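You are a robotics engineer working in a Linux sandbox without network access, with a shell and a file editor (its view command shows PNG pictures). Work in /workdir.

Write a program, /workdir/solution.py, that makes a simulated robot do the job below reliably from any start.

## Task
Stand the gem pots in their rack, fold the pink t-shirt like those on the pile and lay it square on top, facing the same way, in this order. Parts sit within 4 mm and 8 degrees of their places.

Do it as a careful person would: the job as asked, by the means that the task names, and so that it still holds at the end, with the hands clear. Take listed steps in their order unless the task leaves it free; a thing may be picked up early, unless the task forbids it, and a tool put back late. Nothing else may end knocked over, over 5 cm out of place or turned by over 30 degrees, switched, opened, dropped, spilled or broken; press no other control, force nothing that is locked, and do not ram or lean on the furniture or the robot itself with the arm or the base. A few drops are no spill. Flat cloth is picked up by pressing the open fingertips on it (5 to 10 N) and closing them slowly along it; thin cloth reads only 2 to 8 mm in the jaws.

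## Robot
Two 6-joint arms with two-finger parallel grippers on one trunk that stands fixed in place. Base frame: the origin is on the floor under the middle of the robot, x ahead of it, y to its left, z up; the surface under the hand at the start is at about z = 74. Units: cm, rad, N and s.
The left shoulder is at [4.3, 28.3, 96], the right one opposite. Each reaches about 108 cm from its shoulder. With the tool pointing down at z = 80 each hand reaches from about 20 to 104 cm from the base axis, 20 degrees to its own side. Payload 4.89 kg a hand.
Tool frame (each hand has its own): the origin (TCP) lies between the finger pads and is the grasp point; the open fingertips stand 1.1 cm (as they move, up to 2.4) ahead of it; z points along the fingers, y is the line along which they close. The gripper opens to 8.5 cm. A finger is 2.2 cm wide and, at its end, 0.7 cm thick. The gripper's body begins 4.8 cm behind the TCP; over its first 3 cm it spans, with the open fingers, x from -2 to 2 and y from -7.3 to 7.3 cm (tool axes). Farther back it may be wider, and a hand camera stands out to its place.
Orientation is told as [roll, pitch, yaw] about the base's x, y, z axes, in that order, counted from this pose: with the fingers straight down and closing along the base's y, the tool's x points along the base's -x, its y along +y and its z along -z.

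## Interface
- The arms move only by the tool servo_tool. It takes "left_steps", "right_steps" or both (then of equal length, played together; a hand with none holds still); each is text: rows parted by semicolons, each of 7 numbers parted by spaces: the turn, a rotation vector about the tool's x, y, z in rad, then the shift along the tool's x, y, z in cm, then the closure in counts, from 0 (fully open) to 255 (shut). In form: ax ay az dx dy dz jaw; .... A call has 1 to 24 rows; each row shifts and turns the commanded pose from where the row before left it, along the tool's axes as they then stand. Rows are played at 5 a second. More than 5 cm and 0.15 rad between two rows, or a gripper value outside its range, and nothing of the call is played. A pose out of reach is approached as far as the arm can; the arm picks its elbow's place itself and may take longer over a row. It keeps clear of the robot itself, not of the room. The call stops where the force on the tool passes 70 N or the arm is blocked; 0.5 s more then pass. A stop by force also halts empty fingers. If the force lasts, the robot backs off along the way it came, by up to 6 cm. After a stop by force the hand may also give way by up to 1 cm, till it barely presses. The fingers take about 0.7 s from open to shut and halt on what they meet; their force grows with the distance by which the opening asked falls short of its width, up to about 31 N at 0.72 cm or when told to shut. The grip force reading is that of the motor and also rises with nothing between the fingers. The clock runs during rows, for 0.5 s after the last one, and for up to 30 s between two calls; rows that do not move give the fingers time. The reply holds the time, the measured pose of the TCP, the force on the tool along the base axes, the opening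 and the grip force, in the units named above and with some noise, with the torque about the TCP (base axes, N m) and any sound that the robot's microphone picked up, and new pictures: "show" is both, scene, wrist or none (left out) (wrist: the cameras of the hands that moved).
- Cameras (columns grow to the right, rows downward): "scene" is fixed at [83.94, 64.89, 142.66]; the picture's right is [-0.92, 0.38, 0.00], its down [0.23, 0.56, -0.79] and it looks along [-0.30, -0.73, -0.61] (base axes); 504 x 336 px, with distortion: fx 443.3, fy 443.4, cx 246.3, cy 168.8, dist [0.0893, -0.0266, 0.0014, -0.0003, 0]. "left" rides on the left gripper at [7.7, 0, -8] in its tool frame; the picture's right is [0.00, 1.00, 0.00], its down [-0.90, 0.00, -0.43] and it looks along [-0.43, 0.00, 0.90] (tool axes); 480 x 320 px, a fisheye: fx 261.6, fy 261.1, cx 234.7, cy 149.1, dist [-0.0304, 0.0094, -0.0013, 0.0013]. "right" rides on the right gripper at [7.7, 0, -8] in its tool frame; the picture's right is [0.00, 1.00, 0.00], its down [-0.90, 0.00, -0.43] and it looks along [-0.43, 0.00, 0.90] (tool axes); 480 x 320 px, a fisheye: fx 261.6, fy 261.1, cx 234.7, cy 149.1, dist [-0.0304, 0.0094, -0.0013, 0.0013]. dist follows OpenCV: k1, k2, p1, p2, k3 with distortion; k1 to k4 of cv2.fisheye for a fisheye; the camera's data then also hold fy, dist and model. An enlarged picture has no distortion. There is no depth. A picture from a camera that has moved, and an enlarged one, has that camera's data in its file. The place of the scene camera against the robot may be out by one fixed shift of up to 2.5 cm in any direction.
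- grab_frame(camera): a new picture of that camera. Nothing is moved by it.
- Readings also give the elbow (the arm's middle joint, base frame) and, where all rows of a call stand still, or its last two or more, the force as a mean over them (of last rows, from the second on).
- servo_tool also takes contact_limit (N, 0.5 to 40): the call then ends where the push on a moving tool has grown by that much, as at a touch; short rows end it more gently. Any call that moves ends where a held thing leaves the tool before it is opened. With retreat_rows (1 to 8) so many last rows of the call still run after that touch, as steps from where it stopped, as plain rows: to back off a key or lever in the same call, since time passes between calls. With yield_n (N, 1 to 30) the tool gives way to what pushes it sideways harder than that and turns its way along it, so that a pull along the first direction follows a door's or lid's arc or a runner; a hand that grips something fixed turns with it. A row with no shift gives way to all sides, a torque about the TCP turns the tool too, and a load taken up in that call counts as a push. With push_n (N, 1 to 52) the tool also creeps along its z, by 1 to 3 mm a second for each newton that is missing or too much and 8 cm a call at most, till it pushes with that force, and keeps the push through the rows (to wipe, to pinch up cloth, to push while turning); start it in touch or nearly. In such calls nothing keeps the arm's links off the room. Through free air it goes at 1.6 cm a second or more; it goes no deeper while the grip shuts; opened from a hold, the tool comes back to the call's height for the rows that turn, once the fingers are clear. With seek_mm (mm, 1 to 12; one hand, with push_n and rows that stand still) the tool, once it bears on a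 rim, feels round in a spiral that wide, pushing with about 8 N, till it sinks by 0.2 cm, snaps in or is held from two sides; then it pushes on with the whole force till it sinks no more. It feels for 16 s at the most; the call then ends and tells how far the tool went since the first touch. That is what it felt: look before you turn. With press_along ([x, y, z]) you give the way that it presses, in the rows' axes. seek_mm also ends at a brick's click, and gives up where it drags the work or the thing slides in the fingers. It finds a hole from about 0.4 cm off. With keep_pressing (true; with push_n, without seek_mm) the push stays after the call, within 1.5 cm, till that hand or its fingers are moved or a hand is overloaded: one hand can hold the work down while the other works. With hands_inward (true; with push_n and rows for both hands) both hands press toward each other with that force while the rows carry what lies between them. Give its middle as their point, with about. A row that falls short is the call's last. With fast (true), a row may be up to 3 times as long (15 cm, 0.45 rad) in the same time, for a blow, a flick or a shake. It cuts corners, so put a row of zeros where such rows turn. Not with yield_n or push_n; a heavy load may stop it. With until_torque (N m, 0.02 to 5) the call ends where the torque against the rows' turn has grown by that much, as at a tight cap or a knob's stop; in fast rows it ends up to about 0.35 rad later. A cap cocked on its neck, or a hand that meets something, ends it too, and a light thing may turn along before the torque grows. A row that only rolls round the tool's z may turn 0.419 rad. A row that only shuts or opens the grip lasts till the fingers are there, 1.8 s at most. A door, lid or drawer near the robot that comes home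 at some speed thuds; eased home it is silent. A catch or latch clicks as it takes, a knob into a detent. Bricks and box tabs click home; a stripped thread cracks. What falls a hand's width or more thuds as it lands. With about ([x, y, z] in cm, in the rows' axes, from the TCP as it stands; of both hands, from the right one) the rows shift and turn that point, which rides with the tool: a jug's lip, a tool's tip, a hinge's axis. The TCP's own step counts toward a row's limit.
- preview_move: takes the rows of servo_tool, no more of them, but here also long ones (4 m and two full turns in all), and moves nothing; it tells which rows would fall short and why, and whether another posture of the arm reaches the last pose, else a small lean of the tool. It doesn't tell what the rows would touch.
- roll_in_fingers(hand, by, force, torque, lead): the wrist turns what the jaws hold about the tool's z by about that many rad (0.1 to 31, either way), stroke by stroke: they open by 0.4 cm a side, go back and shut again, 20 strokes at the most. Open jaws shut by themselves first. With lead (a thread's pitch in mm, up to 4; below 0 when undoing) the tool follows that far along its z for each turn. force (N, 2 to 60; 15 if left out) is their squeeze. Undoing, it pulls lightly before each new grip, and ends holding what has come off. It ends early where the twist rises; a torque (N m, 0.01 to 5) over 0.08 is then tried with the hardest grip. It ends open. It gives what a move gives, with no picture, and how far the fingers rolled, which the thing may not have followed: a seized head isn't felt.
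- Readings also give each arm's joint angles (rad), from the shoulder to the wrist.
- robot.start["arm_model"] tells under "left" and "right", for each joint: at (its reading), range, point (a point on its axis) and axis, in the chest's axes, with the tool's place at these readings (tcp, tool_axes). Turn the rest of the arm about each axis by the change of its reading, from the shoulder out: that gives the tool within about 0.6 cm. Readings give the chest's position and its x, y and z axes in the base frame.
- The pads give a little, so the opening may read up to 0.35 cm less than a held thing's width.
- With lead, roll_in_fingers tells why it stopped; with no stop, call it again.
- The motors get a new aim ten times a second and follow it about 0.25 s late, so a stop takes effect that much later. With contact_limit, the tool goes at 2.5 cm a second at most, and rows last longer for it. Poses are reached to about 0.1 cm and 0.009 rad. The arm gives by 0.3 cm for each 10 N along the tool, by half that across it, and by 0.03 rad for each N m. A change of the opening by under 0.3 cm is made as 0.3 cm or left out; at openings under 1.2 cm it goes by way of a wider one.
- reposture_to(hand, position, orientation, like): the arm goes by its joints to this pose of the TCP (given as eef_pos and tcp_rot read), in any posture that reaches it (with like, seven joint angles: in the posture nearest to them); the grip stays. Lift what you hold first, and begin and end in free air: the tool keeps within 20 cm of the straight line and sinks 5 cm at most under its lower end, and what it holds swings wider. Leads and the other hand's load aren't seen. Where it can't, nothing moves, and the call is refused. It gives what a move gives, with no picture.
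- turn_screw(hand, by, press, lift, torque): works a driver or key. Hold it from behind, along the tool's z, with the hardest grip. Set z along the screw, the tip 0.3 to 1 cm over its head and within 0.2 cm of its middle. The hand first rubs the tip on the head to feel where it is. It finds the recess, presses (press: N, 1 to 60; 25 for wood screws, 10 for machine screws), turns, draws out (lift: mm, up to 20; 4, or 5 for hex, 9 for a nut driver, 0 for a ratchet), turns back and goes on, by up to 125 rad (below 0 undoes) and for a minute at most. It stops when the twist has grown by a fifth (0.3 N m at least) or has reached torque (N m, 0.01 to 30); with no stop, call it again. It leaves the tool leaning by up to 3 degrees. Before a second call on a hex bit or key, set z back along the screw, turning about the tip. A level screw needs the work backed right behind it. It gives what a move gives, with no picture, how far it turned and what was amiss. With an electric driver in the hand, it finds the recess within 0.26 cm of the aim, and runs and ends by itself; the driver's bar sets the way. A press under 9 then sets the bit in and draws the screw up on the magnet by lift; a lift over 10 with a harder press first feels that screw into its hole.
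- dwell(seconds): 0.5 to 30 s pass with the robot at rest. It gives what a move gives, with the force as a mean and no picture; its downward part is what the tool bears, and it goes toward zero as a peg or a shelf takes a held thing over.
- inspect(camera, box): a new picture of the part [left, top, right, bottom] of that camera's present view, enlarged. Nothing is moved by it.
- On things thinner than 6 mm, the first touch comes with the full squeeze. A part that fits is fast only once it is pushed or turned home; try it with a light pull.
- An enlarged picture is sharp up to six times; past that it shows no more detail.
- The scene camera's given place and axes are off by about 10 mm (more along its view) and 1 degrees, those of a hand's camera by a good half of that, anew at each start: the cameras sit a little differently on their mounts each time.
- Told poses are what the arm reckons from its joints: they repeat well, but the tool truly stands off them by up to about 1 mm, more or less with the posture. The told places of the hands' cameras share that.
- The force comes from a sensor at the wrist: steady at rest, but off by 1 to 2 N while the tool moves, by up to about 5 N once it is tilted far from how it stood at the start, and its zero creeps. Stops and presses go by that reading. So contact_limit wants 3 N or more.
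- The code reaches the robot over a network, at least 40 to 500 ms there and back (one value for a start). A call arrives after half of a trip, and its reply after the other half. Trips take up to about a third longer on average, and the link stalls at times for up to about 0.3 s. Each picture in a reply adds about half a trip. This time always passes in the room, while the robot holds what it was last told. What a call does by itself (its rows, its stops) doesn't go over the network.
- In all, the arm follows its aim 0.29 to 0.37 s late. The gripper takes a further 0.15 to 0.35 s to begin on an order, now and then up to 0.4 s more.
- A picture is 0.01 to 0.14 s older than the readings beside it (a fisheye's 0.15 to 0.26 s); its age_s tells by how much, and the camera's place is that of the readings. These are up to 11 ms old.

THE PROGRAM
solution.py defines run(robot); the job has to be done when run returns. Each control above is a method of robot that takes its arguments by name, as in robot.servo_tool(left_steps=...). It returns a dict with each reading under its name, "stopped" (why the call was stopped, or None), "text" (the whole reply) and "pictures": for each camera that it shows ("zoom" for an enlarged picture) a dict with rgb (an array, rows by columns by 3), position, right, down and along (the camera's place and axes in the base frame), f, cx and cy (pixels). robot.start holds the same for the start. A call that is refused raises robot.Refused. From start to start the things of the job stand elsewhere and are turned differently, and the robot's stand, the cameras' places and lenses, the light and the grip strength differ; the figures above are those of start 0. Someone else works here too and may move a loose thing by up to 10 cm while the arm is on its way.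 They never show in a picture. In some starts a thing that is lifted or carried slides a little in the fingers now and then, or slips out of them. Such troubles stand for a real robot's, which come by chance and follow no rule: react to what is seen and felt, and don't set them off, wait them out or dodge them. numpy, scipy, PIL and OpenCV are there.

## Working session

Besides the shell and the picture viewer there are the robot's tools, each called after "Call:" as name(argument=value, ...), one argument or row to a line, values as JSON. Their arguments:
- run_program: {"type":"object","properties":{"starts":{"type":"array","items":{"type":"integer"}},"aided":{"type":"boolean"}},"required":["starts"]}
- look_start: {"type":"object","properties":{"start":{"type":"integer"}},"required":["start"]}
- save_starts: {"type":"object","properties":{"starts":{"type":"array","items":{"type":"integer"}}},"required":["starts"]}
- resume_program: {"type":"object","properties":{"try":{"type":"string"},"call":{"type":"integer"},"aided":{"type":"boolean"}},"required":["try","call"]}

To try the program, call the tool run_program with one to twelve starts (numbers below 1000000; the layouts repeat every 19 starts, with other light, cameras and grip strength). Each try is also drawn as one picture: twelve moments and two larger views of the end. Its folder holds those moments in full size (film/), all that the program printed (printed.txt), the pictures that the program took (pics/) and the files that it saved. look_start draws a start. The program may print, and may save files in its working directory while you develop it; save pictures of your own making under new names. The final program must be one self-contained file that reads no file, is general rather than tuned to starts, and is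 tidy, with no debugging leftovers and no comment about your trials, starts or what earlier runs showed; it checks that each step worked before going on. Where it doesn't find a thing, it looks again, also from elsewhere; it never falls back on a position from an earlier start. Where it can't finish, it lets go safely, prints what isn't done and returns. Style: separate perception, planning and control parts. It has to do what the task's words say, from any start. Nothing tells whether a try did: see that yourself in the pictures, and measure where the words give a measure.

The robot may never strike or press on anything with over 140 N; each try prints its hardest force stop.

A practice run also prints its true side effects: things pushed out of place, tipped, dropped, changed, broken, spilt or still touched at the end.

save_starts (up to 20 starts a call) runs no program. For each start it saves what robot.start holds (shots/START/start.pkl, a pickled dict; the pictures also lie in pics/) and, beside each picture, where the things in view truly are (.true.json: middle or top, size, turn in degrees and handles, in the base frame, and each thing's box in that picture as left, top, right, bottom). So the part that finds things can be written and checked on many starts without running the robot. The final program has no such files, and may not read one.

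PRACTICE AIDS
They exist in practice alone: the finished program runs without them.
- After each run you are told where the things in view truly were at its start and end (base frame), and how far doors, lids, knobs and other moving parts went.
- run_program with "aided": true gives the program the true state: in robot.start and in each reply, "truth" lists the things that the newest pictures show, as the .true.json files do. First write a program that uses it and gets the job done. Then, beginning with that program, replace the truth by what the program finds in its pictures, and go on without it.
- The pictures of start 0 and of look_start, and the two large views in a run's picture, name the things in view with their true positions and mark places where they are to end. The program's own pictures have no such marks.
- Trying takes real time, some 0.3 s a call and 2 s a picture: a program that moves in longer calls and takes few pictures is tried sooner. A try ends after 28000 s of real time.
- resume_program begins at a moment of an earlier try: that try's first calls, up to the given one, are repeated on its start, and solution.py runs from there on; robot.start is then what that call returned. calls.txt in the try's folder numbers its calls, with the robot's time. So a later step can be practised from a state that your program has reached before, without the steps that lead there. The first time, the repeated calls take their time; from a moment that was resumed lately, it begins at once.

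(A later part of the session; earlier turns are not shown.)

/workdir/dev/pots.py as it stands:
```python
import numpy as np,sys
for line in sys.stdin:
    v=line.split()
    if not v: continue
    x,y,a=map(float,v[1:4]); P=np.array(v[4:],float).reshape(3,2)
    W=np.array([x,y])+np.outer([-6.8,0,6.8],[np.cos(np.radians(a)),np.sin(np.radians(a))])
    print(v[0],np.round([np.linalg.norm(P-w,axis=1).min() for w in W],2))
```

```bash
cd /workdir; A="152:45.5,-32.7,-86 153:46.2,-27.1,-90 155:57.8,-35.9,-89 156:42.0,-22.4,-87 160:57.2,-23.2,-83 161:50.5,-15.8,-89 162:47.4,-32.7,-83 163:50.6,-13.2,-90 164:59.7,-31.0,-96 167:41.3,-26.1,-99 168:45.0,-42.5,-94 169:55.0,-26.7,-93"; python3 dev/pile_pics.py 049 $A; python3 dev/judge.py 049 $A; python3 dev/pots.py <<'E'
152 83.2 -12.9 13 76.5 -14.4 83.1 -12.9 89.8 -11.3
153 71.0 -20.5 82 71.0 -20.4 69.9 -27.3 71.9 -13.8
155 91.7 -30.7 70 89.4 -37.1 91.7 -30.7 94.1 -24.3
156 80.0 -18.5 45 75.1 -23.3 80.1 -18.4 84.8 -13.6
160 84.1 -14.9 3 84.2 -14.8 91.0 -14.5 77.3 -15.2
161 80.8 -5.1 94 81.2 -11.9 80.2 1.7 80.7 -5.1
162 78.3 -27.4 -59 81.7 -33.3 74.8 -21.5 78.3 -27.4
163 75.7 9.1 92 75.9 2.3 75.7 9.1 75.4 16.0
164 91.8 -12.9 -128 96.0 -7.4 91.8 -12.8 87.6 -18.2
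167 68.4 -31.2 -5 68.4 -31.1 75.2 -31.8 61.6 -30.7
168 76.1 -20.9 107 76.1 -20.8 74.1 -14.3 78.0 -27.3
169 85.4 -7.0 -151 91.4 -3.7 85.5 -7.0 79.5 -10.2
E
```

```text
152 green [21.9 18.1] pink [22.  20.1] edges past green: crease 0.1 collar -0.1 right 1.0 left 1.0 fill 0.93 (green 0.91)
153 green [21.9 18. ] pink [21.5 19.5] edges past green: crease -0.2 collar -0.1 right 1.0 left 0.5 fill 0.94 (green 0.92)
155 green [22.2 18.3] pink [22.3 19.9] edges past green: crease 0.1 collar -0.0 right 0.9 left 0.7 fill 0.94 (green 0.91)
156 green [22.3 18.4] pink [22.4 20.3] edges past green: crease 0.4 collar -0.2 right 1.4 left 0.6 fill 0.89 (green 0.91)
160 green [21.9 18.1] pink [22.3 20. ] edges past green: crease -0.2 collar 0.6 right 1.1 left 0.8 fill 0.92 (green 0.91)
161 green [21.6 17.8] pink [21.8 19.4] edges past green: crease 0.3 collar -0.2 right 0.7 left 1.0 fill 0.92 (green 0.92)
162 green [21.5 17.7] pink [21.8 18.9] edges past green: crease 0.2 collar 0.1 right 0.7 left 0.5 fill 0.92 (green 0.91)
163 green [21.4 17.6] pink [21.5 20.8] edges past green: crease -0.2 collar 0.4 right 1.4 left 1.8 fill 0.87 (green 0.91)
164 green [21.6 17.8] pink [21.9 18.1] edges past green: crease 0.8 collar -0.4 right 0.3 left 0.1 fill 0.91 (green 0.91)
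167 green [21.8 18. ] pink [22.2 19.7] edges past green: crease -0.2 collar 0.6 right 0.6 left 1.1 fill 0.91 (green 0.91)
168 green [20.9 17.2] pink [21.2 18.8] edges past green: crease -0.5 collar 0.7 right 1.0 left 0.5 fill 0.89 (green 0.91)
169 green [21.4 17.7] pink [21.8 18.1] edges past green: crease -0.0 collar 0.3 right 0.0 left 0.4 fill 0.92 (green 0.91)
152 [0.08 0.1  0.07]
153 [0.17 0.1  0.06]
155 [0.03 0.   0.07]
156 [0.09 0.14 0.09]
160 [0.06 0.14 0.12]
161 [0.08 0.1  0.13]
162 [0.07 0.   0.12]
163 [0.04 0.   0.12]
164 [0.14 0.1  0.06]
167 [0.1  0.1  0.03]
168 [0.14 0.1  0.1 ]
169 [0.05 0.1  0.11]
```

View /workdir/view/p0.png

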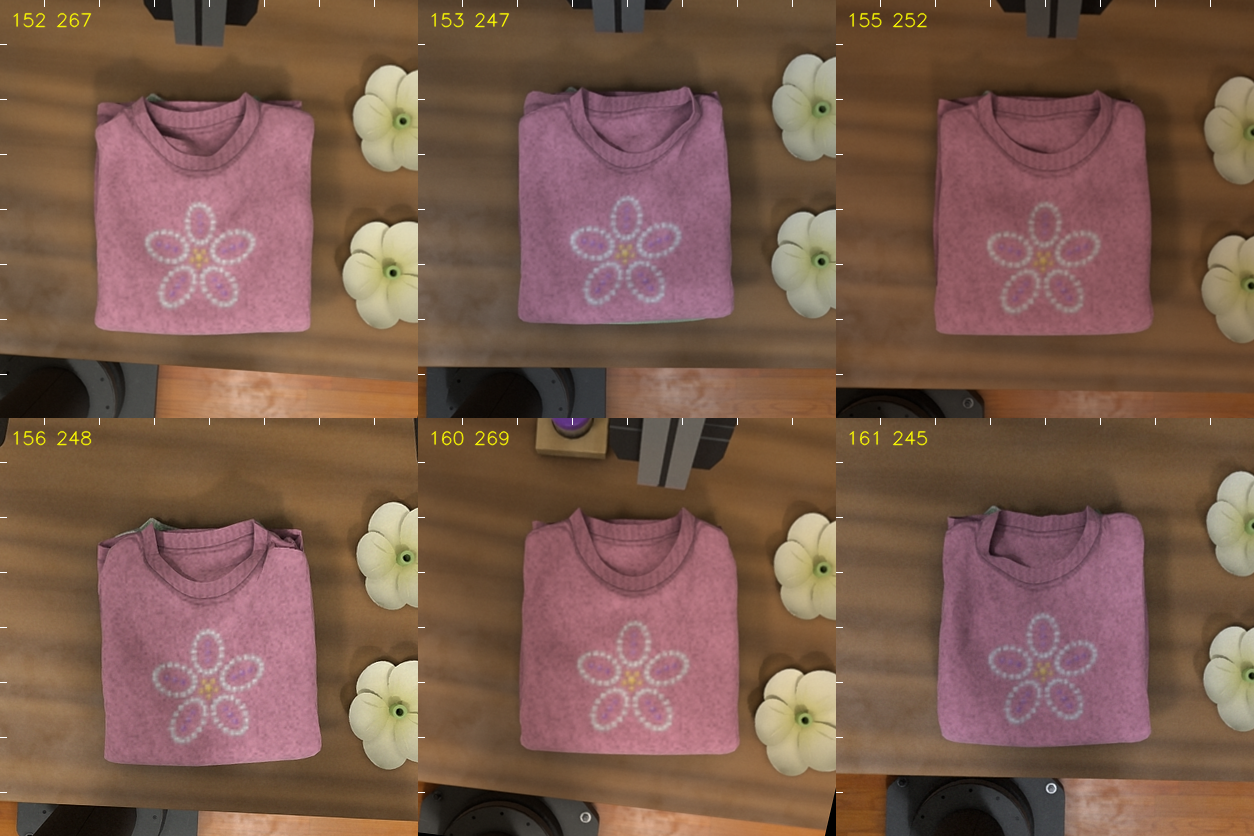

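View /workdir/view/p1.png

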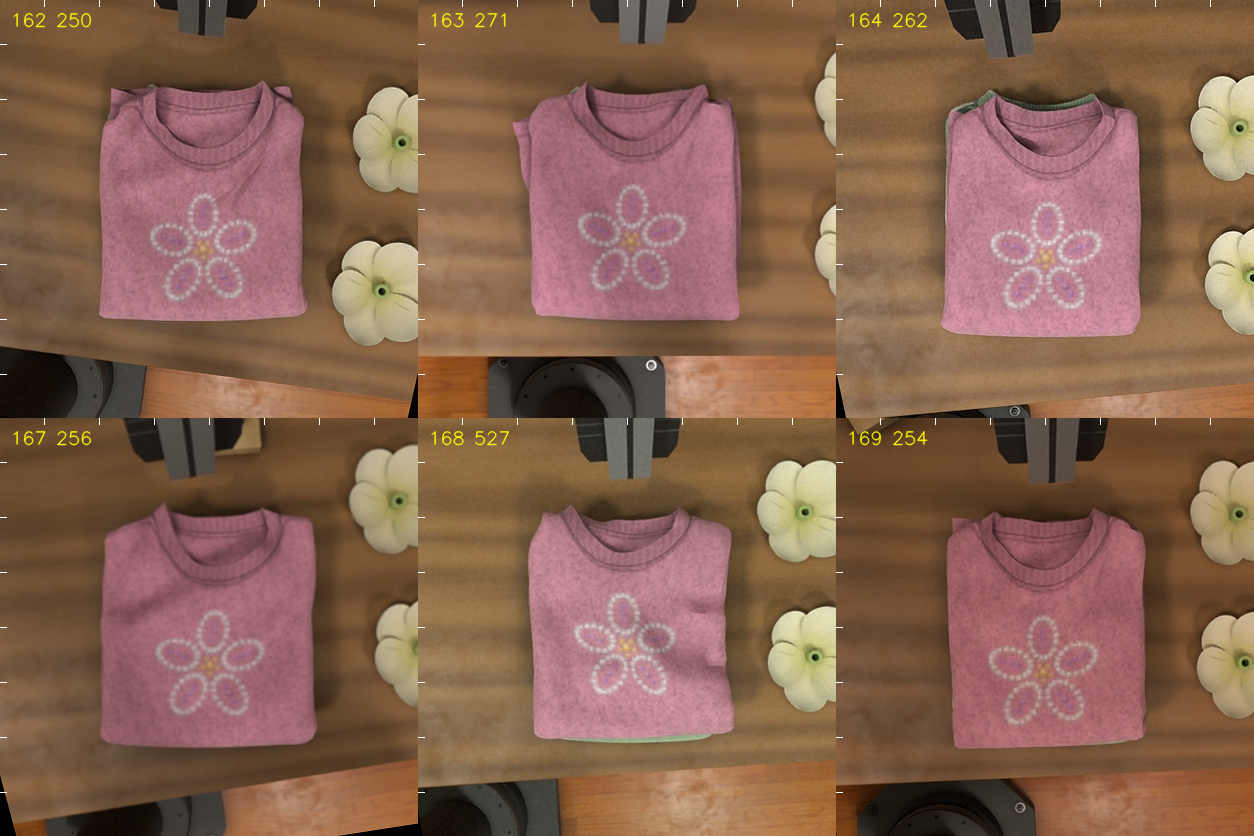

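```bash
cd /workdir; cat dev/seq.py; ls runs/049_start168/pics | grep zoom.png | sed 's/_zoom.png//' | tr '\n' ' '; echo; ls runs/049_start163/pics | grep zoom.png | sed 's/_zoom.png//' | tr '\n' ' '; python3 dev/seq.py runs/049_start168 85 530 7
```

```text
# usage: seq.py RUNDIR first last [cols]  -> contact sheet of the zoom pictures
import sys,glob,cv2,numpy as np
d,a,b=sys.argv[1],int(sys.argv[2]),int(sys.argv[3]); cols=int(sys.argv[4]) if len(sys.argv)>4 else 4
fs=sorted(glob.glob(f'/workdir/runs/{d}/pics/*zoom.png'),key=lambda f:int(f.split('/')[-1].split('_')[0]))
T=[]; W=1280//cols; H=W*2//3
for f in fs:
    n=int(f.split('/')[-1].split('_')[0])
    if a<=n<=b:
        im=cv2.resize(cv2.imread(f),(W,H),interpolation=cv2.INTER_AREA)
        cv2.putText(im,str(n),(3,16),0,0.6,(0,255,255),1,cv2.LINE_AA); T.append(im)
while len(T)%cols: T.append(np.zeros_like(T[0]))
cv2.imwrite('/workdir/view/s.png',np.vstack([np.hstack(T[i:i+cols]) for i in range(0,len(T),cols)]))
print(len(T))
002 003 007 009 012 017 019 022 024 027 034 035 044 047 054 055 066 069 077 078 087 091 105 131 133 158 175 192 210 213 225 249 251 278 280 293 317 319 342 402 428 444 458 473 489 492 503 504 517 527 529 
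002 003 007 009 012 017 020 023 028 031 038 039 048 051 058 059 068 071 078 079 088 091 106 132 159 179 194 209 226 229 241 242 256 271 274 Traceback (most recent call last):
  File "/workdir/dev/seq.py", line 12, in <module>
    cv2.imwrite('/workdir/view/s.png',np.vstack([np.hstack(T[i:i+cols]) for i in range(0,len(T),cols)]))
                                      ~~~~~~~~~^^^^^^^^^^^^^^^^^^^^^^^^^^^^^^^^^^^^^^^^^^^^^^^^^^^^^^^^
    return _nx.concatenate(arrs, 0, dtype=dtype, casting=casting)
           ~~~~~~~~~~~~~~~^^^^^^^^^^^^^^^^^^^^^^^^^^^^^^^^^^^^^^^
ValueError: need at least one array to concatenate
```

View /workdir/view/s.png

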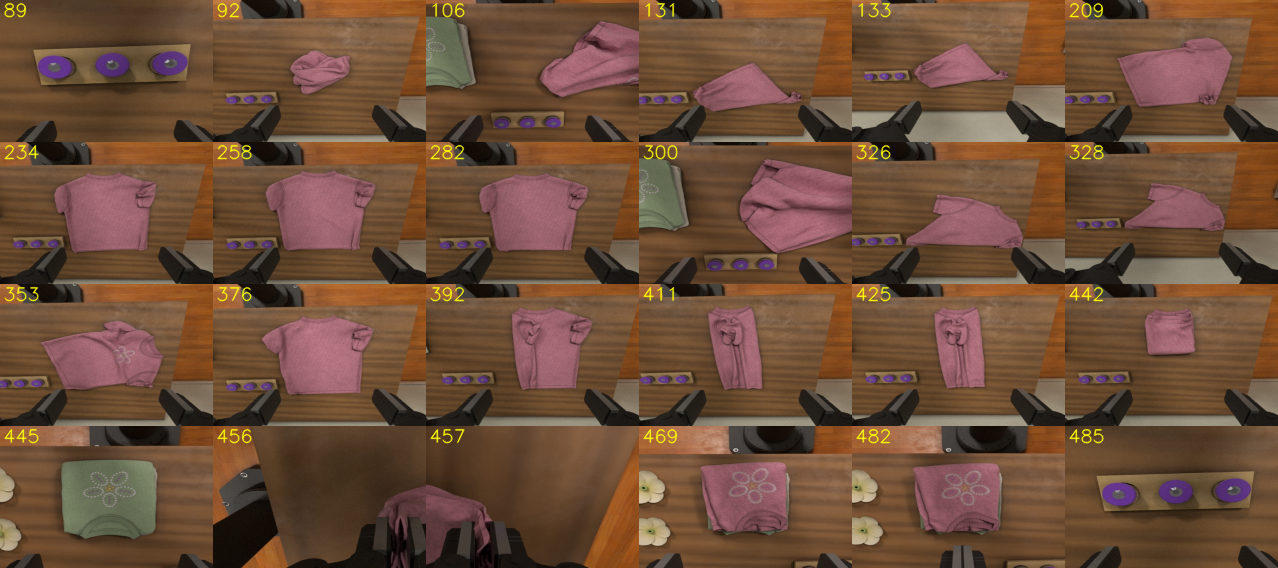

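```bash
cd /workdir; ls; cmp solution.py dev/final_049.py && echo same; ls runs | tail -15; cat dev/seq.py
```

```text
dev
pics
runs
shots
solution.py
src
start0
view
same
048_start147
048_start149
048_start151
049_start152
049_start153
049_start155
049_start156
049_start160
049_start161
049_start162
049_start163
049_start164
049_start167
049_start168
049_start169
# usage: seq.py RUNDIR first last [cols]  -> contact sheet of the zoom pictures
import sys,glob,cv2,numpy as np
d,a,b=sys.argv[1],int(sys.argv[2]),int(sys.argv[3]); cols=int(sys.argv[4]) if len(sys.argv)>4 else 4
fs=sorted(glob.glob(f'/workdir/runs/{d}/pics/*zoom.png'),key=lambda f:int(f.split('/')[-1].split('_')[0]))
T=[]; W=1280//cols; H=W*2//3
for f in fs:
    n=int(f.split('/')[-1].split('_')[0])
    if a<=n<=b:
        im=cv2.resize(cv2.imread(f),(W,H),interpolation=cv2.INTER_AREA)
        cv2.putText(im,str(n),(3,16),0,0.6,(0,255,255),1,cv2.LINE_AA); T.append(im)
while len(T)%cols: T.append(np.zeros_like(T[0]))
cv2.imwrite('/workdir/view/s.png',np.vstack([np.hstack(T[i:i+cols]) for i in range(0,len(T),cols)]))
print(len(T))
```

```bash
cd /workdir; cat src/g_shirt.py
```

```text
HEM_MISFIT = 0.65               # of a hem that lies straight
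THICK_BITE = 0.38               # the least opening with more than one pleat in the jaws
HEM_END = 7.8                   # from the collar to where the halving fold lets go


class ShirtJob:
    """Spreads the shirt face down, folds its sides in and lays it, halved, on the pile."""

    def __init__(self, place):
        self.place, self.arms, self.eyes = place, place.arms, place.eyes
        self.middle = np.array([place.room.near + 24.0, place.room.left - 32.0])
        self.tried, self.released, self.on_pile = [], [], False

    @property
    def room(self):
        return self.place.room

    def run(self):
        for attempt in range(5):
            try:
                self.clear_pile()
                self.stack(*self.halve(*self.fold_sides(*self.spread())))
                self.square_up(leeway=0.2 * attempt)
                return
            except MISHAPS as trouble:
                self.recover(trouble)
        raise Trouble("the shirt does not lie folded on the pile")

    # Looking.

    def measure_pile(self):
        pile, top = self.room.pile, self.room.z + PILE_HEIGHT
        for radius, height in ((17.0, 38.0), (28.0, 50.0)):
            view = self.eyes.look("right", at_height(pile.frame.origin, top), radius, height, lean=-0.25)
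            seen = find_pile(view, pile.frame.origin, radius + 4.0, top)
            if seen is not None:
                self.place.room = self.room._replace(pile=seen)
                return

    def see(self, thickness=0.6):
        """The whole shirt from above; follows it, and searches the table if it is gone."""
        z, cloth = self.room.z + thickness, None
        for radius, height in ((33.0, 50.0), (40.0, 56.0), (40.0, 56.0)):
            view = self.eyes.look("left", at_height(self.middle - (3.0, 0.0), z), radius, height)
            cloth = find_cloth(view, self.middle, radius + 12.0, z) or self.search()
            self.middle = (cloth.outline.min(axis=0) + cloth.outline.max(axis=0)) / 2
            if cloth.whole:
                break
        return cloth

    def see_on_pile(self):
        origin, z = self.room.pile.frame.origin, self.room.z + PILE_HEIGHT + 1.5
        for radius, height in ((19.0, 42.0), (30.0, 52.0)):
            cloth = find_cloth(self.eyes.look("right", at_height(origin, z), radius, height, lean=-0.25),
                               origin, radius + 5.0, z)
            if cloth is not None and cloth.whole:
                break
        return cloth

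    def search(self):
        for views in self.place.overviews():
            seen = [find_cloth(view, middle, 55.0, self.room.z) for _, middle, view in views]
            if any(seen):
                return max(filter(None, seen), key=lambda cloth: cloth.area)._replace(whole=False)
        raise Trouble("the shirt is not to be seen")

    # Handling cloth.

    def choose(self, sharings, sequel, level=0.0):
        """The best way to pinch from which the arms can also make the moves that follow, or None."""
        z = self.room.z + level
        for pinches in ways_to_pinch(sharings, z):
            if self.arms.can([pinch_poses(pinches, z + height, 4.0) for height in (SAFE_HEIGHT, 0.0)]
                             + sequel(pinches)):
                return pinches
        return None

    def pinch(self, pinches, opening=4.0, level=0.0):
        """Press the open fingertips on the cloth and close them along it."""
        if pinches is None:
            raise Trouble("a part of the shirt is out of reach")
        self.arms.move([pinch_poses(pinches, self.room.z + level + SAFE_HEIGHT, opening)])
        self.arms.press(pinch_poses(pinches, self.room.z + level, opening), 6.5)
        self.arms.shut(pinches)
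        self.check_hold(pinches)

    def carry(self, hold, stations, rest=1):
        self.arms.move(carrying(hold, stations), rest=rest)
        self.check_hold(hold.offsets)

    def check_hold(self, hands):
        if any(self.arms.opening(hand) < 0.12 for hand in hands):
            raise Trouble("there is no cloth between the fingers")

    def release(self, hands, direction, opening=2.5, wipe=3.0, lift=0.4):
        """Open the jaws, brush the pinched edge flat, and lift the hands."""
        arms, stroke = self.arms, at_height(direction * wipe, lift)
        arms.move([arms.offset(hands, opening=opening)], rest=1)
        arms.move([{hand: reaching(hand, arms.tip(hand) + stroke, *arms.aims[hand][1:]) for hand in hands}], pace=1.5)
        arms.rise(arms.tip(next(iter(hands)))[2] + SAFE_HEIGHT)

    def attempt(self, action, *arguments):
        """Do an action whose outcome the next look will tell."""
        try:
            action(*arguments)
        except Trouble as trouble:
            self.recover(trouble)

    def recover(self, trouble):
        """Tell what went wrong; cloth that still hangs from the hands is laid down in the open."""
        print("Shirt:", trouble)
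        arms, z = self.arms, self.room.z
        tips = {hand: arms.tip(hand) for hand in HANDS if arms.aims[hand].opening == 0.0}
        if any(tip[2] > z + 20.0 and arms.opening(hand) > 0.12 for hand, tip in tips.items()):
            goal, middle = place_for_opening(self.room), np.mean(list(tips.values()), axis=0)
            stops = [at_height(middle, z + CARRY_HEIGHT), at_height(goal.out((10.0, 0.0)), z + CARRY_HEIGHT),
                     at_height(goal.out((30.0, 0.0)), z + 6.0)]
            arms.play([{hand: reaching(hand, tip - middle + stop, *arms.aims[hand][1:]) for hand, tip in tips.items()}
                       for stop in stops])
            self.middle = goal.out((20.0, 0.0))
        self.place.let_go()

    def tauten(self, hold, frame, widest):
        """Move the hands apart till the cloth between them pulls."""
        def pull():
            return (self.arms.force("right") - self.arms.force("left"))[:2] @ frame.axes[1] / 2

        top = self.room.z + CARRY_HEIGHT
        self.arms.move([hold.poses(frame, top)], rest=3)
        slack = pull()
        while pull() - slack < 1.8 and hold.width < widest:
            hold = hold.widened(1.5)
            self.arms.move([hold.poses(frame, top)], rest=2)
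        return hold.widened(-0.5)

    # Spreading.

    def spread(self):
        """Lay the shirt out again and again till it lies flat and face down."""
        lays = []
        for _ in range(14):
            cloth = self.see()
            guess, misfit = find_hem(cloth)
            flat = lies_flat(cloth, guess) if misfit < 2 * HEM_MISFIT else None
            face_up = is_face_up(cloth)
            released, self.released = self.released, []
            if flat and not face_up and self.handy(flat):
                return cloth, flat
            straight = flat or misfit < HEM_MISFIT
            try:
                if straight and lays[-3:] != ["hem"] * 3 and self.lay_by_hem(cloth, flat or guess, face_up):
                    lays.append("hem")
                elif not straight and lays[-2:] != ["corners"] * 2 and self.lay_by_corners(cloth, released):
                    lays.append("corners")
                else:
                    lays.append("ends")
                    self.lay_by_ends(cloth)
            except Trouble as trouble:
                self.recover(trouble)
        raise Trouble("the shirt would not lie flat")

    def handy(self, frame):
        """Whether a flat shirt can be folded where it lies."""
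        body = frame.out(along_outline(rectangle(0.0, SHIRT_LENGTH, HALF_BODY), 2.0))
        return (abs(wrap(frame.angle)) < 0.7 and free_space(self.room, body).min() > 0.5
                and distance_from_base("left", body).max() < EASY_REACH + 5.0
                and distance_from_base("right", frame.out((4.0, -7.0))) < EASY_REACH
                and distance_from_base("right", frame.out((SHIRT_LENGTH, -7.0))) < EASY_REACH + 10.0)

    def draw_out(self, hand, spot, distance, level=0.0):
        """Lift the shirt at a spot with one hand and draw it over the table; gives its run."""
        z, run = self.room.z, place_for_dragging(self.room)
        hold = Hold({hand: 0.0}, {hand: -np.pi / 2}, {hand: 0.0})

        def dragging(pinches):
            start = Frame(*pinches[hand].xy, pinches[hand].yaw + np.pi / 2)
            return lifting(start, run, z, level), laying(run, distance, z, 47.0 - distance)

        self.arms.move(self.arms.make_way(hand))
        pinches = self.choose([{hand: spot}], lambda way: carrying(hold, sum(dragging(way), [])), level)
        self.pinch(pinches, level=level)
        self.middle = run.out((distance / 2, 0.0))
        for stations in dragging(pinches):
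            self.carry(hold, stations, rest=5)
        return run

    def lay_by_ends(self, cloth):
        """Draw the shirt out by one tip, take its far end too, and lay it down between them."""
        tip = first_tip(find_tips(cloth), cloth.middle, self.tried, place_for_dragging(self.room).origin)
        self.tried = [tip.xy]
        z, run = self.room.z, self.draw_out("left", bite(tip, 2.2), 44.0)
        first = {"left": Pinch(run.out((44.0, 0.0)), run.angle - np.pi / 2, 0.0)}
        view = self.eyes.look("right", at_height(run.out((6.0, 0.0)), z + 0.6), 22.0, 38.0, alone=False)
        trail = find_cloth(view, run.out((10.0, 0.0)), 30.0, z + 0.6)
        if trail is None:
            raise Trouble("the shirt did not follow the hand")
        tip = tip_at(trail, trail.outline[length(trail.outline - first["left"].xy).argmax()])
        goal = place_for_opening(self.room)
        second = self.choose([{"right": bite(tip, 1.3)}], lambda way: self.spreading({**first, **way}, goal, 36.0))
        self.pinch(second, opening=3.4)
        self.lay({**first, **second}, goal, 36.0, 3.0, 50.0)

    def lay_by_corners(self, cloth, released):
        """Lay the shirt down by two neighbouring corners, if the last lay has shown such."""
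        tips, goal = released and neighbouring_tips(find_tips(cloth), released), place_for_opening(self.room)
        pinches = tips and self.choose(either_way([bite(tip, 1.6) for tip in tips]),
                                       lambda way: self.spreading(way, goal, 36.0))
        if pinches:
            self.pinch(pinches)
            self.lay(pinches, goal, 36.0, 3.0, 50.0)
        return bool(pinches)

    def lay_by_hem(self, cloth, frame, face_up):
        """Lift the shirt by the corners of its hem, if the hands can, and lay it down again."""
        spots = []
        # It lands face down if the left hand has the side that is on the left when it lies so.
        for side in (-1.0, 1.0) if face_up else (1.0, -1.0):
            aim = frame.out((SHIRT_LENGTH + 2.0, side * (HALF_BODY + 2.0)))
            corner = cloth.outline[length(cloth.outline - aim).argmin()]
            spots.append((corner - frame.axes.T @ (1.2, side * 1.8), frame.axes[0]))
        for sharing, place in zip(either_way(spots), (place_for_folding, place_for_turning)):
            goal = shifted(place(self.room), -2.0)
            pinches = self.choose([sharing], lambda way: self.spreading(way, goal, SHIRT_LENGTH))
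            if pinches:
                self.pinch(pinches)
                self.lay(pinches, goal, SHIRT_LENGTH, 1.0, 2 * HALF_BODY)
                return True
        return False

    def spreading(self, pinches, goal, run):
        """The poses of a lay, to try it out beforehand."""
        hold, start = hold_of(pinches)
        return carrying(hold, lifting(start, shifted(goal, 10.0), self.room.z) + laying(goal, run, self.room.z, 1.0))

    def lay(self, pinches, goal, run, end_height, widest):
        """Lift the shirt, stretch it between the hands and lay it down along a frame."""
        hold, start = hold_of(pinches)
        z, above, hold = self.room.z, shifted(goal, 10.0), hold.widened(-2.0)
        self.carry(hold, lifting(start, above, z))
        hold = self.tauten(hold, above, widest)
        stations = laying(goal, run, z, end_height)
        self.carry(hold, [(above, z + CARRY_HEIGHT, 0.0), stations[0]], rest=5)
        self.middle = goal.out((run / 2, 0.0))
        self.carry(hold, stations)
        self.tried = self.released = [self.arms.tip(hand)[:2] for hand in HANDS]
        self.release(HANDS, goal.axes[0])

    # Folding.

    def fold_sides(self, cloth, frame):
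        """Fold both sides in over the back, till nothing stands out past the creases."""
        half = self.room.pile.half[1]
        # Each fold draws the shirt a little toward its own side, and the sleeve draws its crease inward.
        for side, slack in ((-1.0, 1.15), (1.0, 0.35)):
            crease = Frame(*frame.out((0.0, side * (half + slack))), frame.angle - side * (np.pi / 2 + 0.022))
            for attempt in range(5):
                spots = standing_out(cloth, frame, side, half + 2.2)
                if not spots:
                    break
                if attempt == 4:
                    raise Trouble("a side of the shirt will not stay folded")
                self.attempt(self.fold_over, crease, spots, 3.0, 3.6, 0.13)
                cloth = self.see()
        return cloth, frame

    def fold_over(self, crease, points, opening, rise, bunching=0.0):
        """Carry points over a crease: together if both hands reach, else the first of them."""
        def arc(way):
            return folding_arc(way, crease, self.room.z, rise, bunching)

        spots = [(point, crease.axes[0]) for point in points]
        pinches = self.choose(either_way(spots), arc) if len(spots) == 2 else None
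        if pinches is None:
            hand = self.place.nearer_hand(points[0])
            self.arms.move(self.arms.make_way(hand))
            pinches = self.choose([{hand: spots[0]}], arc)
        self.pinch(pinches, opening)
        self.arms.move(arc(pinches))
        self.release(pinches, crease.axes[0])

    def halve(self, cloth, frame):
        """Fold the strip's hem up to just short of its shoulders; gives also how far it lags behind its aim."""
        for _ in range(3):
            strip = fit_packet(cloth.outline, frame.angle)
            if strip.half[0] < SHIRT_LENGTH / 2 - 2.0 or strip.half[1] > self.room.pile.half[1] + 3.0:
                break
            crease = shifted(strip.frame, (HEM_END - 1.5 - FOLD_ALLOWANCE) / 2)
            self.attempt(self.fold_over, crease._replace(angle=crease.angle + np.pi),
                         end_points(cloth.outline, strip, 1.0) - 1.5 * strip.frame.axes[0], 3.2, 3.0)
            cloth = self.see(1.5)
            packet = fit_packet(cloth.outline, strip.frame.angle)
            if np.all(np.abs(packet.half - self.room.pile.half - (0.8, 0.4)) < 1.5):
                return cloth, packet, 1.6 * (2 * packet.half[0] - strip.half[0] - 0.85)
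        raise Trouble("the shirt did not fold in half")

    # Stacking.

    def stack(self, cloth, packet, lag):
        """Lift the packet by its collar end and lay it, face up, on the pile."""
        self.measure_pile()
        for depth in (1.8, 2.4, 3.0, 2.1):
            shoulders = end_points(cloth.outline, packet, -1.0)
            station = packet.frame.into(shoulders)[:, 0].max() + depth
            hold, lift, lay = self.scoop(packet, station, np.clip(3.1 + lag, 2.2, 5.2))
            if min(map(self.arms.opening, HANDS)) > THICK_BITE:
                self.arms.move(carrying(hold, lift[:2]), rest=1)
                if not any(self.left_behind(hand, packet.frame, point) for hand, point in zip(HANDS, shoulders)):
                    break
                self.arms.move(carrying(hold, lift[1::-1]))
            self.release(HANDS, -packet.frame.axes[0], 3.0, 1.5, 1.2)
            cloth = self.see(1.5)
            packet = fit_packet(cloth.outline, packet.frame.angle)
        else:
            raise Trouble("the fingers do not get hold of the whole packet")
        self.on_pile = True
        self.carry(hold, lift[1:], rest=6)
        self.carry(hold, lay)
        self.release(HANDS, self.room.pile.frame.axes[0], 4.0, 7.0, 0.0)
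        brush = [{"right": pose} for pose in brushing(self.room.pile, self.room.z)]
        self.arms.move(self.arms.make_way("right") + brush[:2])
        self.arms.move(brush[2:], pace=1.5)

    def scoop(self, packet, station, inward):
        """Pinch shoulders and hem together at a station along the packet; gives the hold and its way."""
        def stacking(way):
            hold, start = hold_of(way)
            return (scooping(hold, start, z, inward), hold,
                    *onto_pile(start, packet.half[0] - station - 2.2, self.room.pile, z))

        def sequel(way):
            closing, hold, lift, lay = stacking(way)
            return closing[-1:] + carrying(hold, lift + lay)

        z, apart = self.room.z, max(packet.half[1] - 2.4, 6.4)
        sharing = {hand: (packet.frame.out((station, SIDE[hand] * apart)), packet.frame.axes[0]) for hand in HANDS}
        pinches = self.choose([sharing], sequel)
        if pinches is None:
            raise Trouble("the folded shirt cannot be brought to the pile")
        closing, *carriage = stacking(pinches)
        self.arms.move([pinch_poses(pinches, z + SAFE_HEIGHT, SCOOP_SWEEP + inward)])
        self.arms.sweep(closing, 6.5)
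        return carriage

    def left_behind(self, hand, frame, shoulder):
        """Whether a lifted hand has missed its shoulder, which then still lies on the table."""
        z, spot = self.room.z + 0.4, shoulder - 1.8 * SIDE[hand] * frame.axes[1]
        plan = self.eyes.view(hand, at_height(spot, z), 8.0).plan(spot, 1.0, z, 10)
        return self.arms.opening(hand) < 0.12 or plan.pink().mean() > 0.25

    def square_up(self, leeway):
        """Stroke the packet into line with the pile, which also smooths it, and check it."""
        pile = self.room.pile
        for stroke in range(5):
            cloth = self.see_on_pile()
            if cloth is None:
                raise Trouble("the shirt is not on the pile")
            packet = fit_packet(cloth.outline, pile.frame.angle)
            near_enough = misplacement(packet, pile) < 1.0 + 0.25 * stroke
            if near_enough or stroke == 4 or np.abs(packet.half - pile.half).max() > 2.5:
                break
            self.slide(*stroke_between(packet, pile, smoothing=stroke == 0))
        flaw = flaw_of(cloth, packet, pile, leeway)
        if flaw:
            raise Trouble("the shirt on the pile " + flaw)

    def slide(self, start, goal):
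        """Press shut fingertips lightly on the packet and carry them from one frame to another."""
        arms, top = self.arms, self.room.z + PILE_HEIGHT + 1.0
        arms.move([STROKING.poses(start, top + SAFE_HEIGHT)])
        arms.sweep([STROKING.poses(start, top), STROKING.poses(goal, top)], 3.6, pace=0.8)
        arms.rise(top + SAFE_HEIGHT)

    def clear_pile(self):
        """Take the shirt off the pile again if an earlier attempt has left it there."""
        cloth = self.see_on_pile() if self.on_pile else None
        if cloth is not None:
            points = cloth.plan.grid[morph(cloth.mask, cv2.MORPH_ERODE, 2.0 * cloth.plan.scale)]
            depths = -box_distance(*self.room.pile, points)
            if len(points) and depths.max() > 2.5:
                spot = (points[depths.argmax()], self.room.pile.frame.axes[0])
                self.release(["right"], self.draw_out("right", spot, 38.0, PILE_HEIGHT + 0.4).axes[0], 4.0)
        self.on_pile = False


def run(robot):
    place = Workplace(robot)
    undone = ["standing the pots in the rack", "folding the shirt onto the pile"]
    try:
        pots = PotJob(place, place.calibrate(place.survey()))
        pots.run()
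        undone.pop(0)
        ShirtJob(place).run()
        undone = ["seeing that the pots still stand in the rack"]
        pots.run()
    except (*MISHAPS, robot.Refused) as trouble:
        print("Not done: %s (%s)." % (" and ".join(undone), trouble))
    place.withdraw()
```

```bash
cd /workdir; python3 dev/seq.py 049_start168 85 530 7; cp view/s.png view/s168.png; python3 dev/seq.py 049_start163 150 280 5; cp view/s.png view/s163.png; cat runs/049_start168/printed.txt; ls runs/049_start168/pics | grep zoom | tr '\n' ' '
```

```text
35
15
Shirt: the shirt did not fold in half
002_zoom.json 002_zoom.png 003_zoom.json 003_zoom.png 007_zoom.json 007_zoom.png 009_zoom.json 009_zoom.png 012_zoom.json 012_zoom.png 017_zoom.json 017_zoom.png 019_zoom.json 019_zoom.png 022_zoom.json 022_zoom.png 024_zoom.json 024_zoom.png 027_zoom.json 027_zoom.png 034_zoom.json 034_zoom.png 035_zoom.json 035_zoom.png 044_zoom.json 044_zoom.png 047_zoom.json 047_zoom.png 054_zoom.json 054_zoom.png 055_zoom.json 055_zoom.png 066_zoom.json 066_zoom.png 069_zoom.json 069_zoom.png 077_zoom.json 077_zoom.png 078_zoom.json 078_zoom.png 087_zoom.json 087_zoom.png 091_zoom.json 091_zoom.png 105_zoom.json 105_zoom.png 131_zoom.json 131_zoom.png 133_zoom.json 133_zoom.png 158_zoom.json 158_zoom.png 175_zoom.json 175_zoom.png 192_zoom.json 192_zoom.png 210_zoom.json 210_zoom.png 213_zoom.json 213_zoom.png 225_zoom.json 225_zoom.png 249_zoom.json 249_zoom.png 251_zoom.json 251_zoom.png 278_zoom.json 278_zoom.png 280_zoom.json 280_zoom.png 293_zoom.json 293_zoom.png 317_zoom.json 317_zoom.png 319_zoom.json 319_zoom.png 342_zoom.json 342_zoom.png 402_zoom.json 402_zoom.png 428_zoom.json 428_zoom.png 444_zoom.json 444_zoom.png 458_zoom.json 458_zoom.png 473_zoom.json 473_zoom.png 489_zoom.json 489_zoom.png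 492_zoom.json 492_zoom.png 503_zoom.json 503_zoom.png 504_zoom.json 504_zoom.png 517_zoom.json 517_zoom.png 527_zoom.json 527_zoom.png 529_zoom.json 529_zoom.png 
```

View /workdir/view/s168.png

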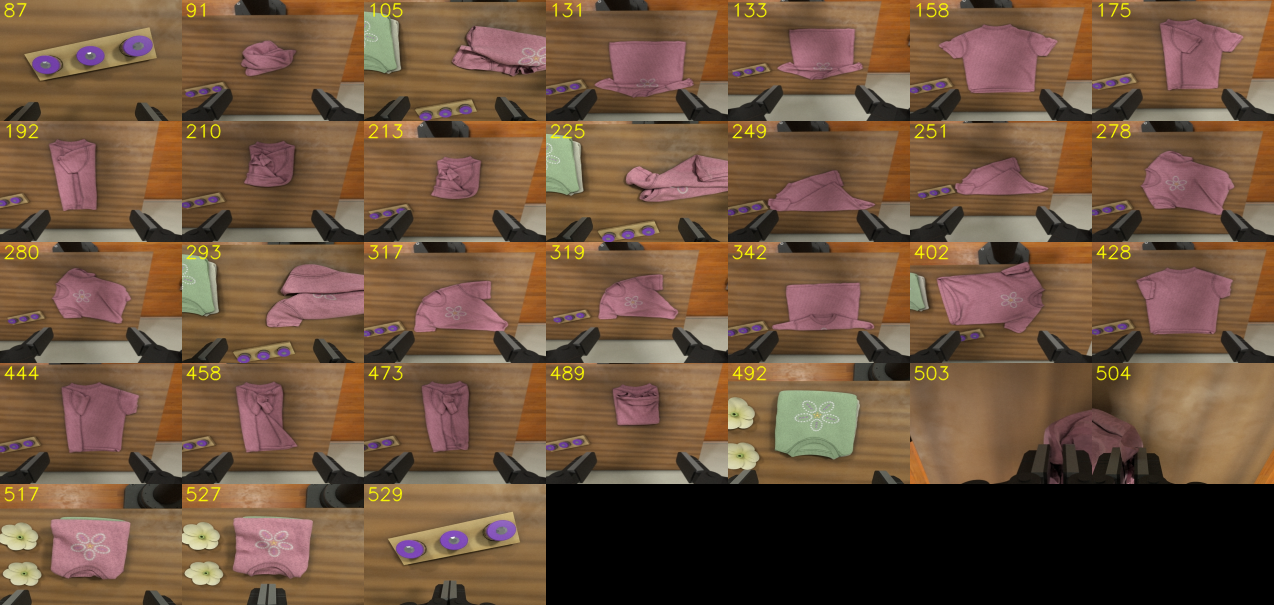

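View /workdir/view/s163.png

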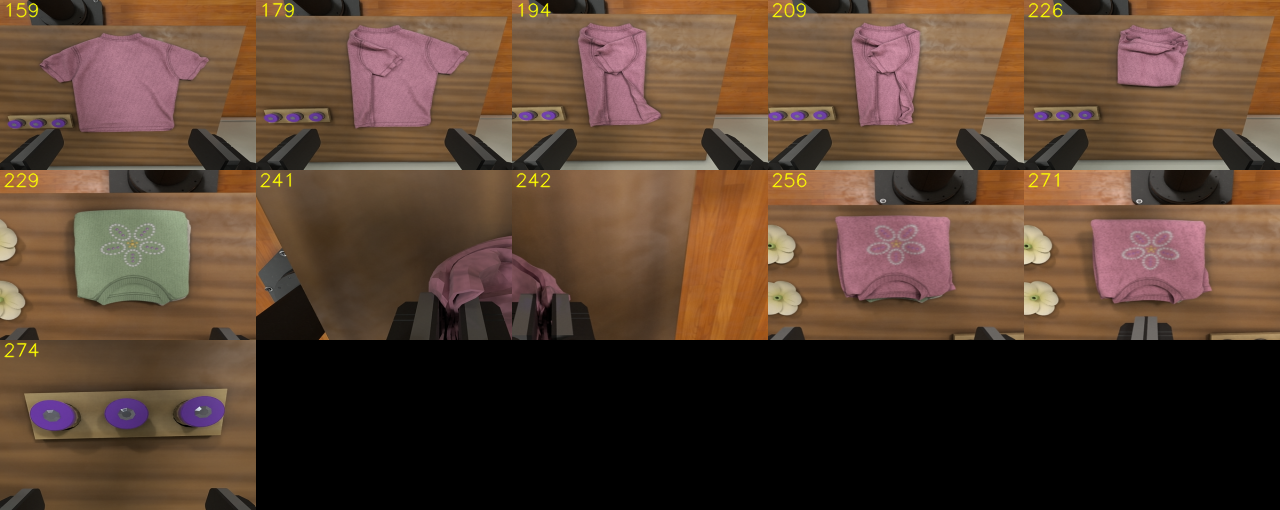

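```bash
cd /workdir; cat dev/tops.py; python3 dev/tops.py 049 163:179,194,209,226 168:444,458,473,489; grep -n "def standing_out" -A32 src/d_plan.py src/c_cloth.py | cut -c1-170; grep -n "def folding_arc" -A32 src/d_plan.py | cut -c1-170; grep -n "def flaw_of" -A32 src/*.py | cut -c1-170
```

```text
# usage: tops.py RUN start:pic,pic,... ...   top-down maps centred on the pink cloth
import sys,glob,json,cv2,numpy as np
exec(open('/workdir/solution.py').read())
from PIL import Image
def load(run,s,n):
    f=f'/workdir/runs/{run}_start{s}/pics/{int(n):03d}_zoom.json'
    c=json.load(open(f)); c['rgb']=np.array(Image.open(f.replace('.json','.png')).convert('RGB'))
    p=np.array(c['position']); v=View(c,np.zeros(6),np.zeros(3))
    return View(c,np.zeros(6),wood_tone(v.plan(p[:2],22,74,3)))
def topdown(v,centre,half,sc,z,ang=0.0):
    st=np.arange(-half,half,1/sc); u=heading(ang); w=heading(ang+np.pi/2)
    G=np.array(centre)+st[:,None,None]*u+st[None,:,None]*w
    l=v.local(at_height(G,z)); c=v.picture; px=(l[...,:2]/l[...,2:]*c['f']+[c['cx'],c['cy']]).astype(np.float32)
    o=cv2.remap(np.ascontiguousarray(c['rgb'][...,::-1]),px[...,0],px[...,1],cv2.INTER_CUBIC)
    return np.clip(o*(95/np.exp(v.wood[2])),0,255).astype(np.uint8)
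if __name__=='__main__':
    run=sys.argv[1]; R=[]
    for a in sys.argv[2:]:
        s,ns=a.split(':'); T=[]
        for n in ns.split(','):
            v=load(run,s,n); z=79.2 if v.position[1]<-5 else 74.8
            c=find_cloth(v,v.position[:2],45,z); half=26 if c.area>600 else 15
            o=topdown(v,(c.outline.min(0)+c.outline.max(0))/2,half,128/half,z)[:256,:256]
            cv2.putText(o,f'{s} {n}',(3,14),0,0.5,(0,255,255),1,cv2.LINE_AA); T.append(o)
        while len(T)<5: T.append(np.zeros_like(T[0]))
        R.append(np.hstack(T))
    cv2.imwrite('/workdir/view/t.png',np.vstack(R))
src/d_plan.py:310:def standing_out(cloth, frame, side, limit):
src/d_plan.py-311-    """Where to take the sleeve and the hem of a side, as far as they are not folded in."""
src/d_plan.py-312-    edge = flank(cloth, frame, side, 3.0, SHIRT_LENGTH + 2.0)
src/d_plan.py-313-    out = edge[edge[:, 1] > limit]
src/d_plan.py-314-    stations = []
src/d_plan.py-315-    if np.any(out[:, 0] < 21.0):
src/d_plan.py-316-        sleeve = out[out[:, 0] < 21.0]
src/d_plan.py-317-        best = np.argmax(sleeve[:, 1] - 0.35 * np.abs(sleeve[:, 0] - SLEEVE_TIP[0]))
src/d_plan.py-318-        stations.append(min(sleeve[best, 0] + 0.3, sleeve[-1, 0]))
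src/d_plan.py-319-    if np.any(out[:, 0] > 27.0):
src/d_plan.py-320-        stations.append(out[-1, 0] - 1.8)
src/d_plan.py-321-    if len(out) and not stations:
src/d_plan.py-322-        stations.append(out[:, 0].mean())
src/d_plan.py-323-    return [frame.out((u, side * (np.interp(u, *edge.T) - FOLD_BITE))) for u in stations]
src/d_plan.py-324-
src/d_plan.py-325-
src/d_plan.py-326-def folding_arc(pinches, crease, z, rise, bunching):
src/d_plan.py-327-    """Poses that carry pinched cloth in an arc over a crease, along that frame's first axis.
src/d_plan.py-328-
src/d_plan.py-329-    Jaws that close askew to that axis bunch up a share of the cloth, so their way is shorter.
src/d_plan.py-330-    """
src/d_plan.py-331-    steps = []
src/d_plan.py-332-    for share in np.linspace(0.0, 1.0, 9)[1:]:
src/d_plan.py-333-        step = {}
src/d_plan.py-334-        for hand, pinch in pinches.items():
src/d_plan.py-335-            way = max(-2 * crease.into(pinch.xy)[0] - FOLD_ALLOWANCE, 2.0)
src/d_plan.py-336-            way *= 1.0 - bunching * (abs(heading(pinch.yaw) @ crease.axes[0]) > 0.35)
src/d_plan.py-337-            height = z + 0.2 + min(0.15 * way, rise) * share + 0.4 * way * np.sin(np.pi * share)
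src/d_plan.py-338-            tip = at_height(pinch.xy + crease.axes[0] * way * (1.0 - np.cos(np.pi * share)) / 2, height)
src/d_plan.py-339-            step[hand] = reaching(hand, tip, fingers_down(pinch.yaw, pinch.lean), 0.0)
src/d_plan.py-340-        steps.append(step)
src/d_plan.py-341-    return steps
src/d_plan.py-342-
326:def folding_arc(pinches, crease, z, rise, bunching):
327-    """Poses that carry pinched cloth in an arc over a crease, along that frame's first axis.
328-
329-    Jaws that close askew to that axis bunch up a share of the cloth, so their way is shorter.
330-    """
331-    steps = []
332-    for share in np.linspace(0.0, 1.0, 9)[1:]:
333-        step = {}
334-        for hand, pinch in pinches.items():
335-            way = max(-2 * crease.into(pinch.xy)[0] - FOLD_ALLOWANCE, 2.0)
336-            way *= 1.0 - bunching * (abs(heading(pinch.yaw) @ crease.axes[0]) > 0.35)
337-            height = z + 0.2 + min(0.15 * way, rise) * share + 0.4 * way * np.sin(np.pi * share)
338-            tip = at_height(pinch.xy + crease.axes[0] * way * (1.0 - np.cos(np.pi * share)) / 2, height)
339-            step[hand] = reaching(hand, tip, fingers_down(pinch.yaw, pinch.lean), 0.0)
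340-        steps.append(step)
341-    return steps
342-
343-
344-def scooping(hold, frame, z, inward):
345-    """Poses that shut the jaws on a packet's edge, tilted so that the outer fingertips sweep the table.
346-
347-    The inner fingertips start `inward` of the frame, and draw the hem along as they close.
348-    """
349-    steps, opening = [], SCOOP_SWEEP + inward
350-    for gap in [*np.linspace(opening, 1.4, 9), 0.0]:
351-        slope = PRESSED_PACKET / (max(gap, 1.4) + FINGER_END)
352-        height = PRESSED_PACKET - slope * max(gap, 1.4) / 2 + fingertip_lead(gap) - TIP
353-        poses = hold.poses(shifted(frame, gap * (inward / opening - 0.5)), z + height, np.arcsin(slope))
354-        steps.append({hand: pose._replace(opening=gap) for hand, pose in poses.items()})
355-    return steps
356-
357-
358-def onto_pile(start, hanging, pile, z):
src/c_cloth.py:129:def flaw_of(cloth, packet, pile, leeway):
src/c_cloth.py-130-    """What is wrong with the folded shirt on the pile, or None; `leeway` eases the finer points."""
src/c_cloth.py-131-    local = pile.frame.into(cloth.outline)
src/c_cloth.py-132-    if np.abs(np.array([local.max(axis=0), -local.min(axis=0)]) - pile.half).max() > 2.5:
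src/c_cloth.py-133-        return "does not lie within its edges"
src/c_cloth.py-134-    uncovered = cloth.plan.green() & (box_distance(*pile, cloth.plan.grid) < 8.0)
src/c_cloth.py-135-    if uncovered.sum() > 0.2 * cloth.mask.sum():
src/c_cloth.py-136-        return "does not cover the one below"
src/c_cloth.py-137-    if np.abs(packet.half - pile.half).max() > 1.45:
src/c_cloth.py-138-        return "is not of the others' size"
src/c_cloth.py-139-    creased_corners = packet.frame.out(box_corners(packet.half)[1:3])
src/c_cloth.py-140-    missing = cKDTree(cloth.outline).query(creased_corners)[0].max()
src/c_cloth.py-141-    if cloth.area < 0.8 * 4 * np.prod(packet.half) or missing > 3.0 + leeway:
src/c_cloth.py-142-        return "is not square"
src/c_cloth.py-143-    if not is_face_up(cloth):
src/c_cloth.py-144-        return "is not face up"
src/c_cloth.py-145-    low, high = np.percentile(packet.frame.into(find_print(cloth)), [2.0, 98.0], axis=0)
src/c_cloth.py-146-    station, offset = (low + high) / 2
src/c_cloth.py-147-    if np.any(high - low < 0.8 * PRINT_SIZE) or abs(offset) > 2.5:
src/c_cloth.py-148-        return "does not show its front smooth and in the middle"
src/c_cloth.py-149-    if abs(collar_offset(cloth, packet, station)) > 2.3 + leeway:
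src/c_cloth.py-150-        return "does not have its collar in the middle"
src/c_cloth.py-151-    if packet.frame.into(cloth.outline)[:, 0].max() - station > PRINT_TO_TOP + 1.2 + leeway:
src/c_cloth.py-152-        return "has its hem sticking out"
src/c_cloth.py-153-    return None
```

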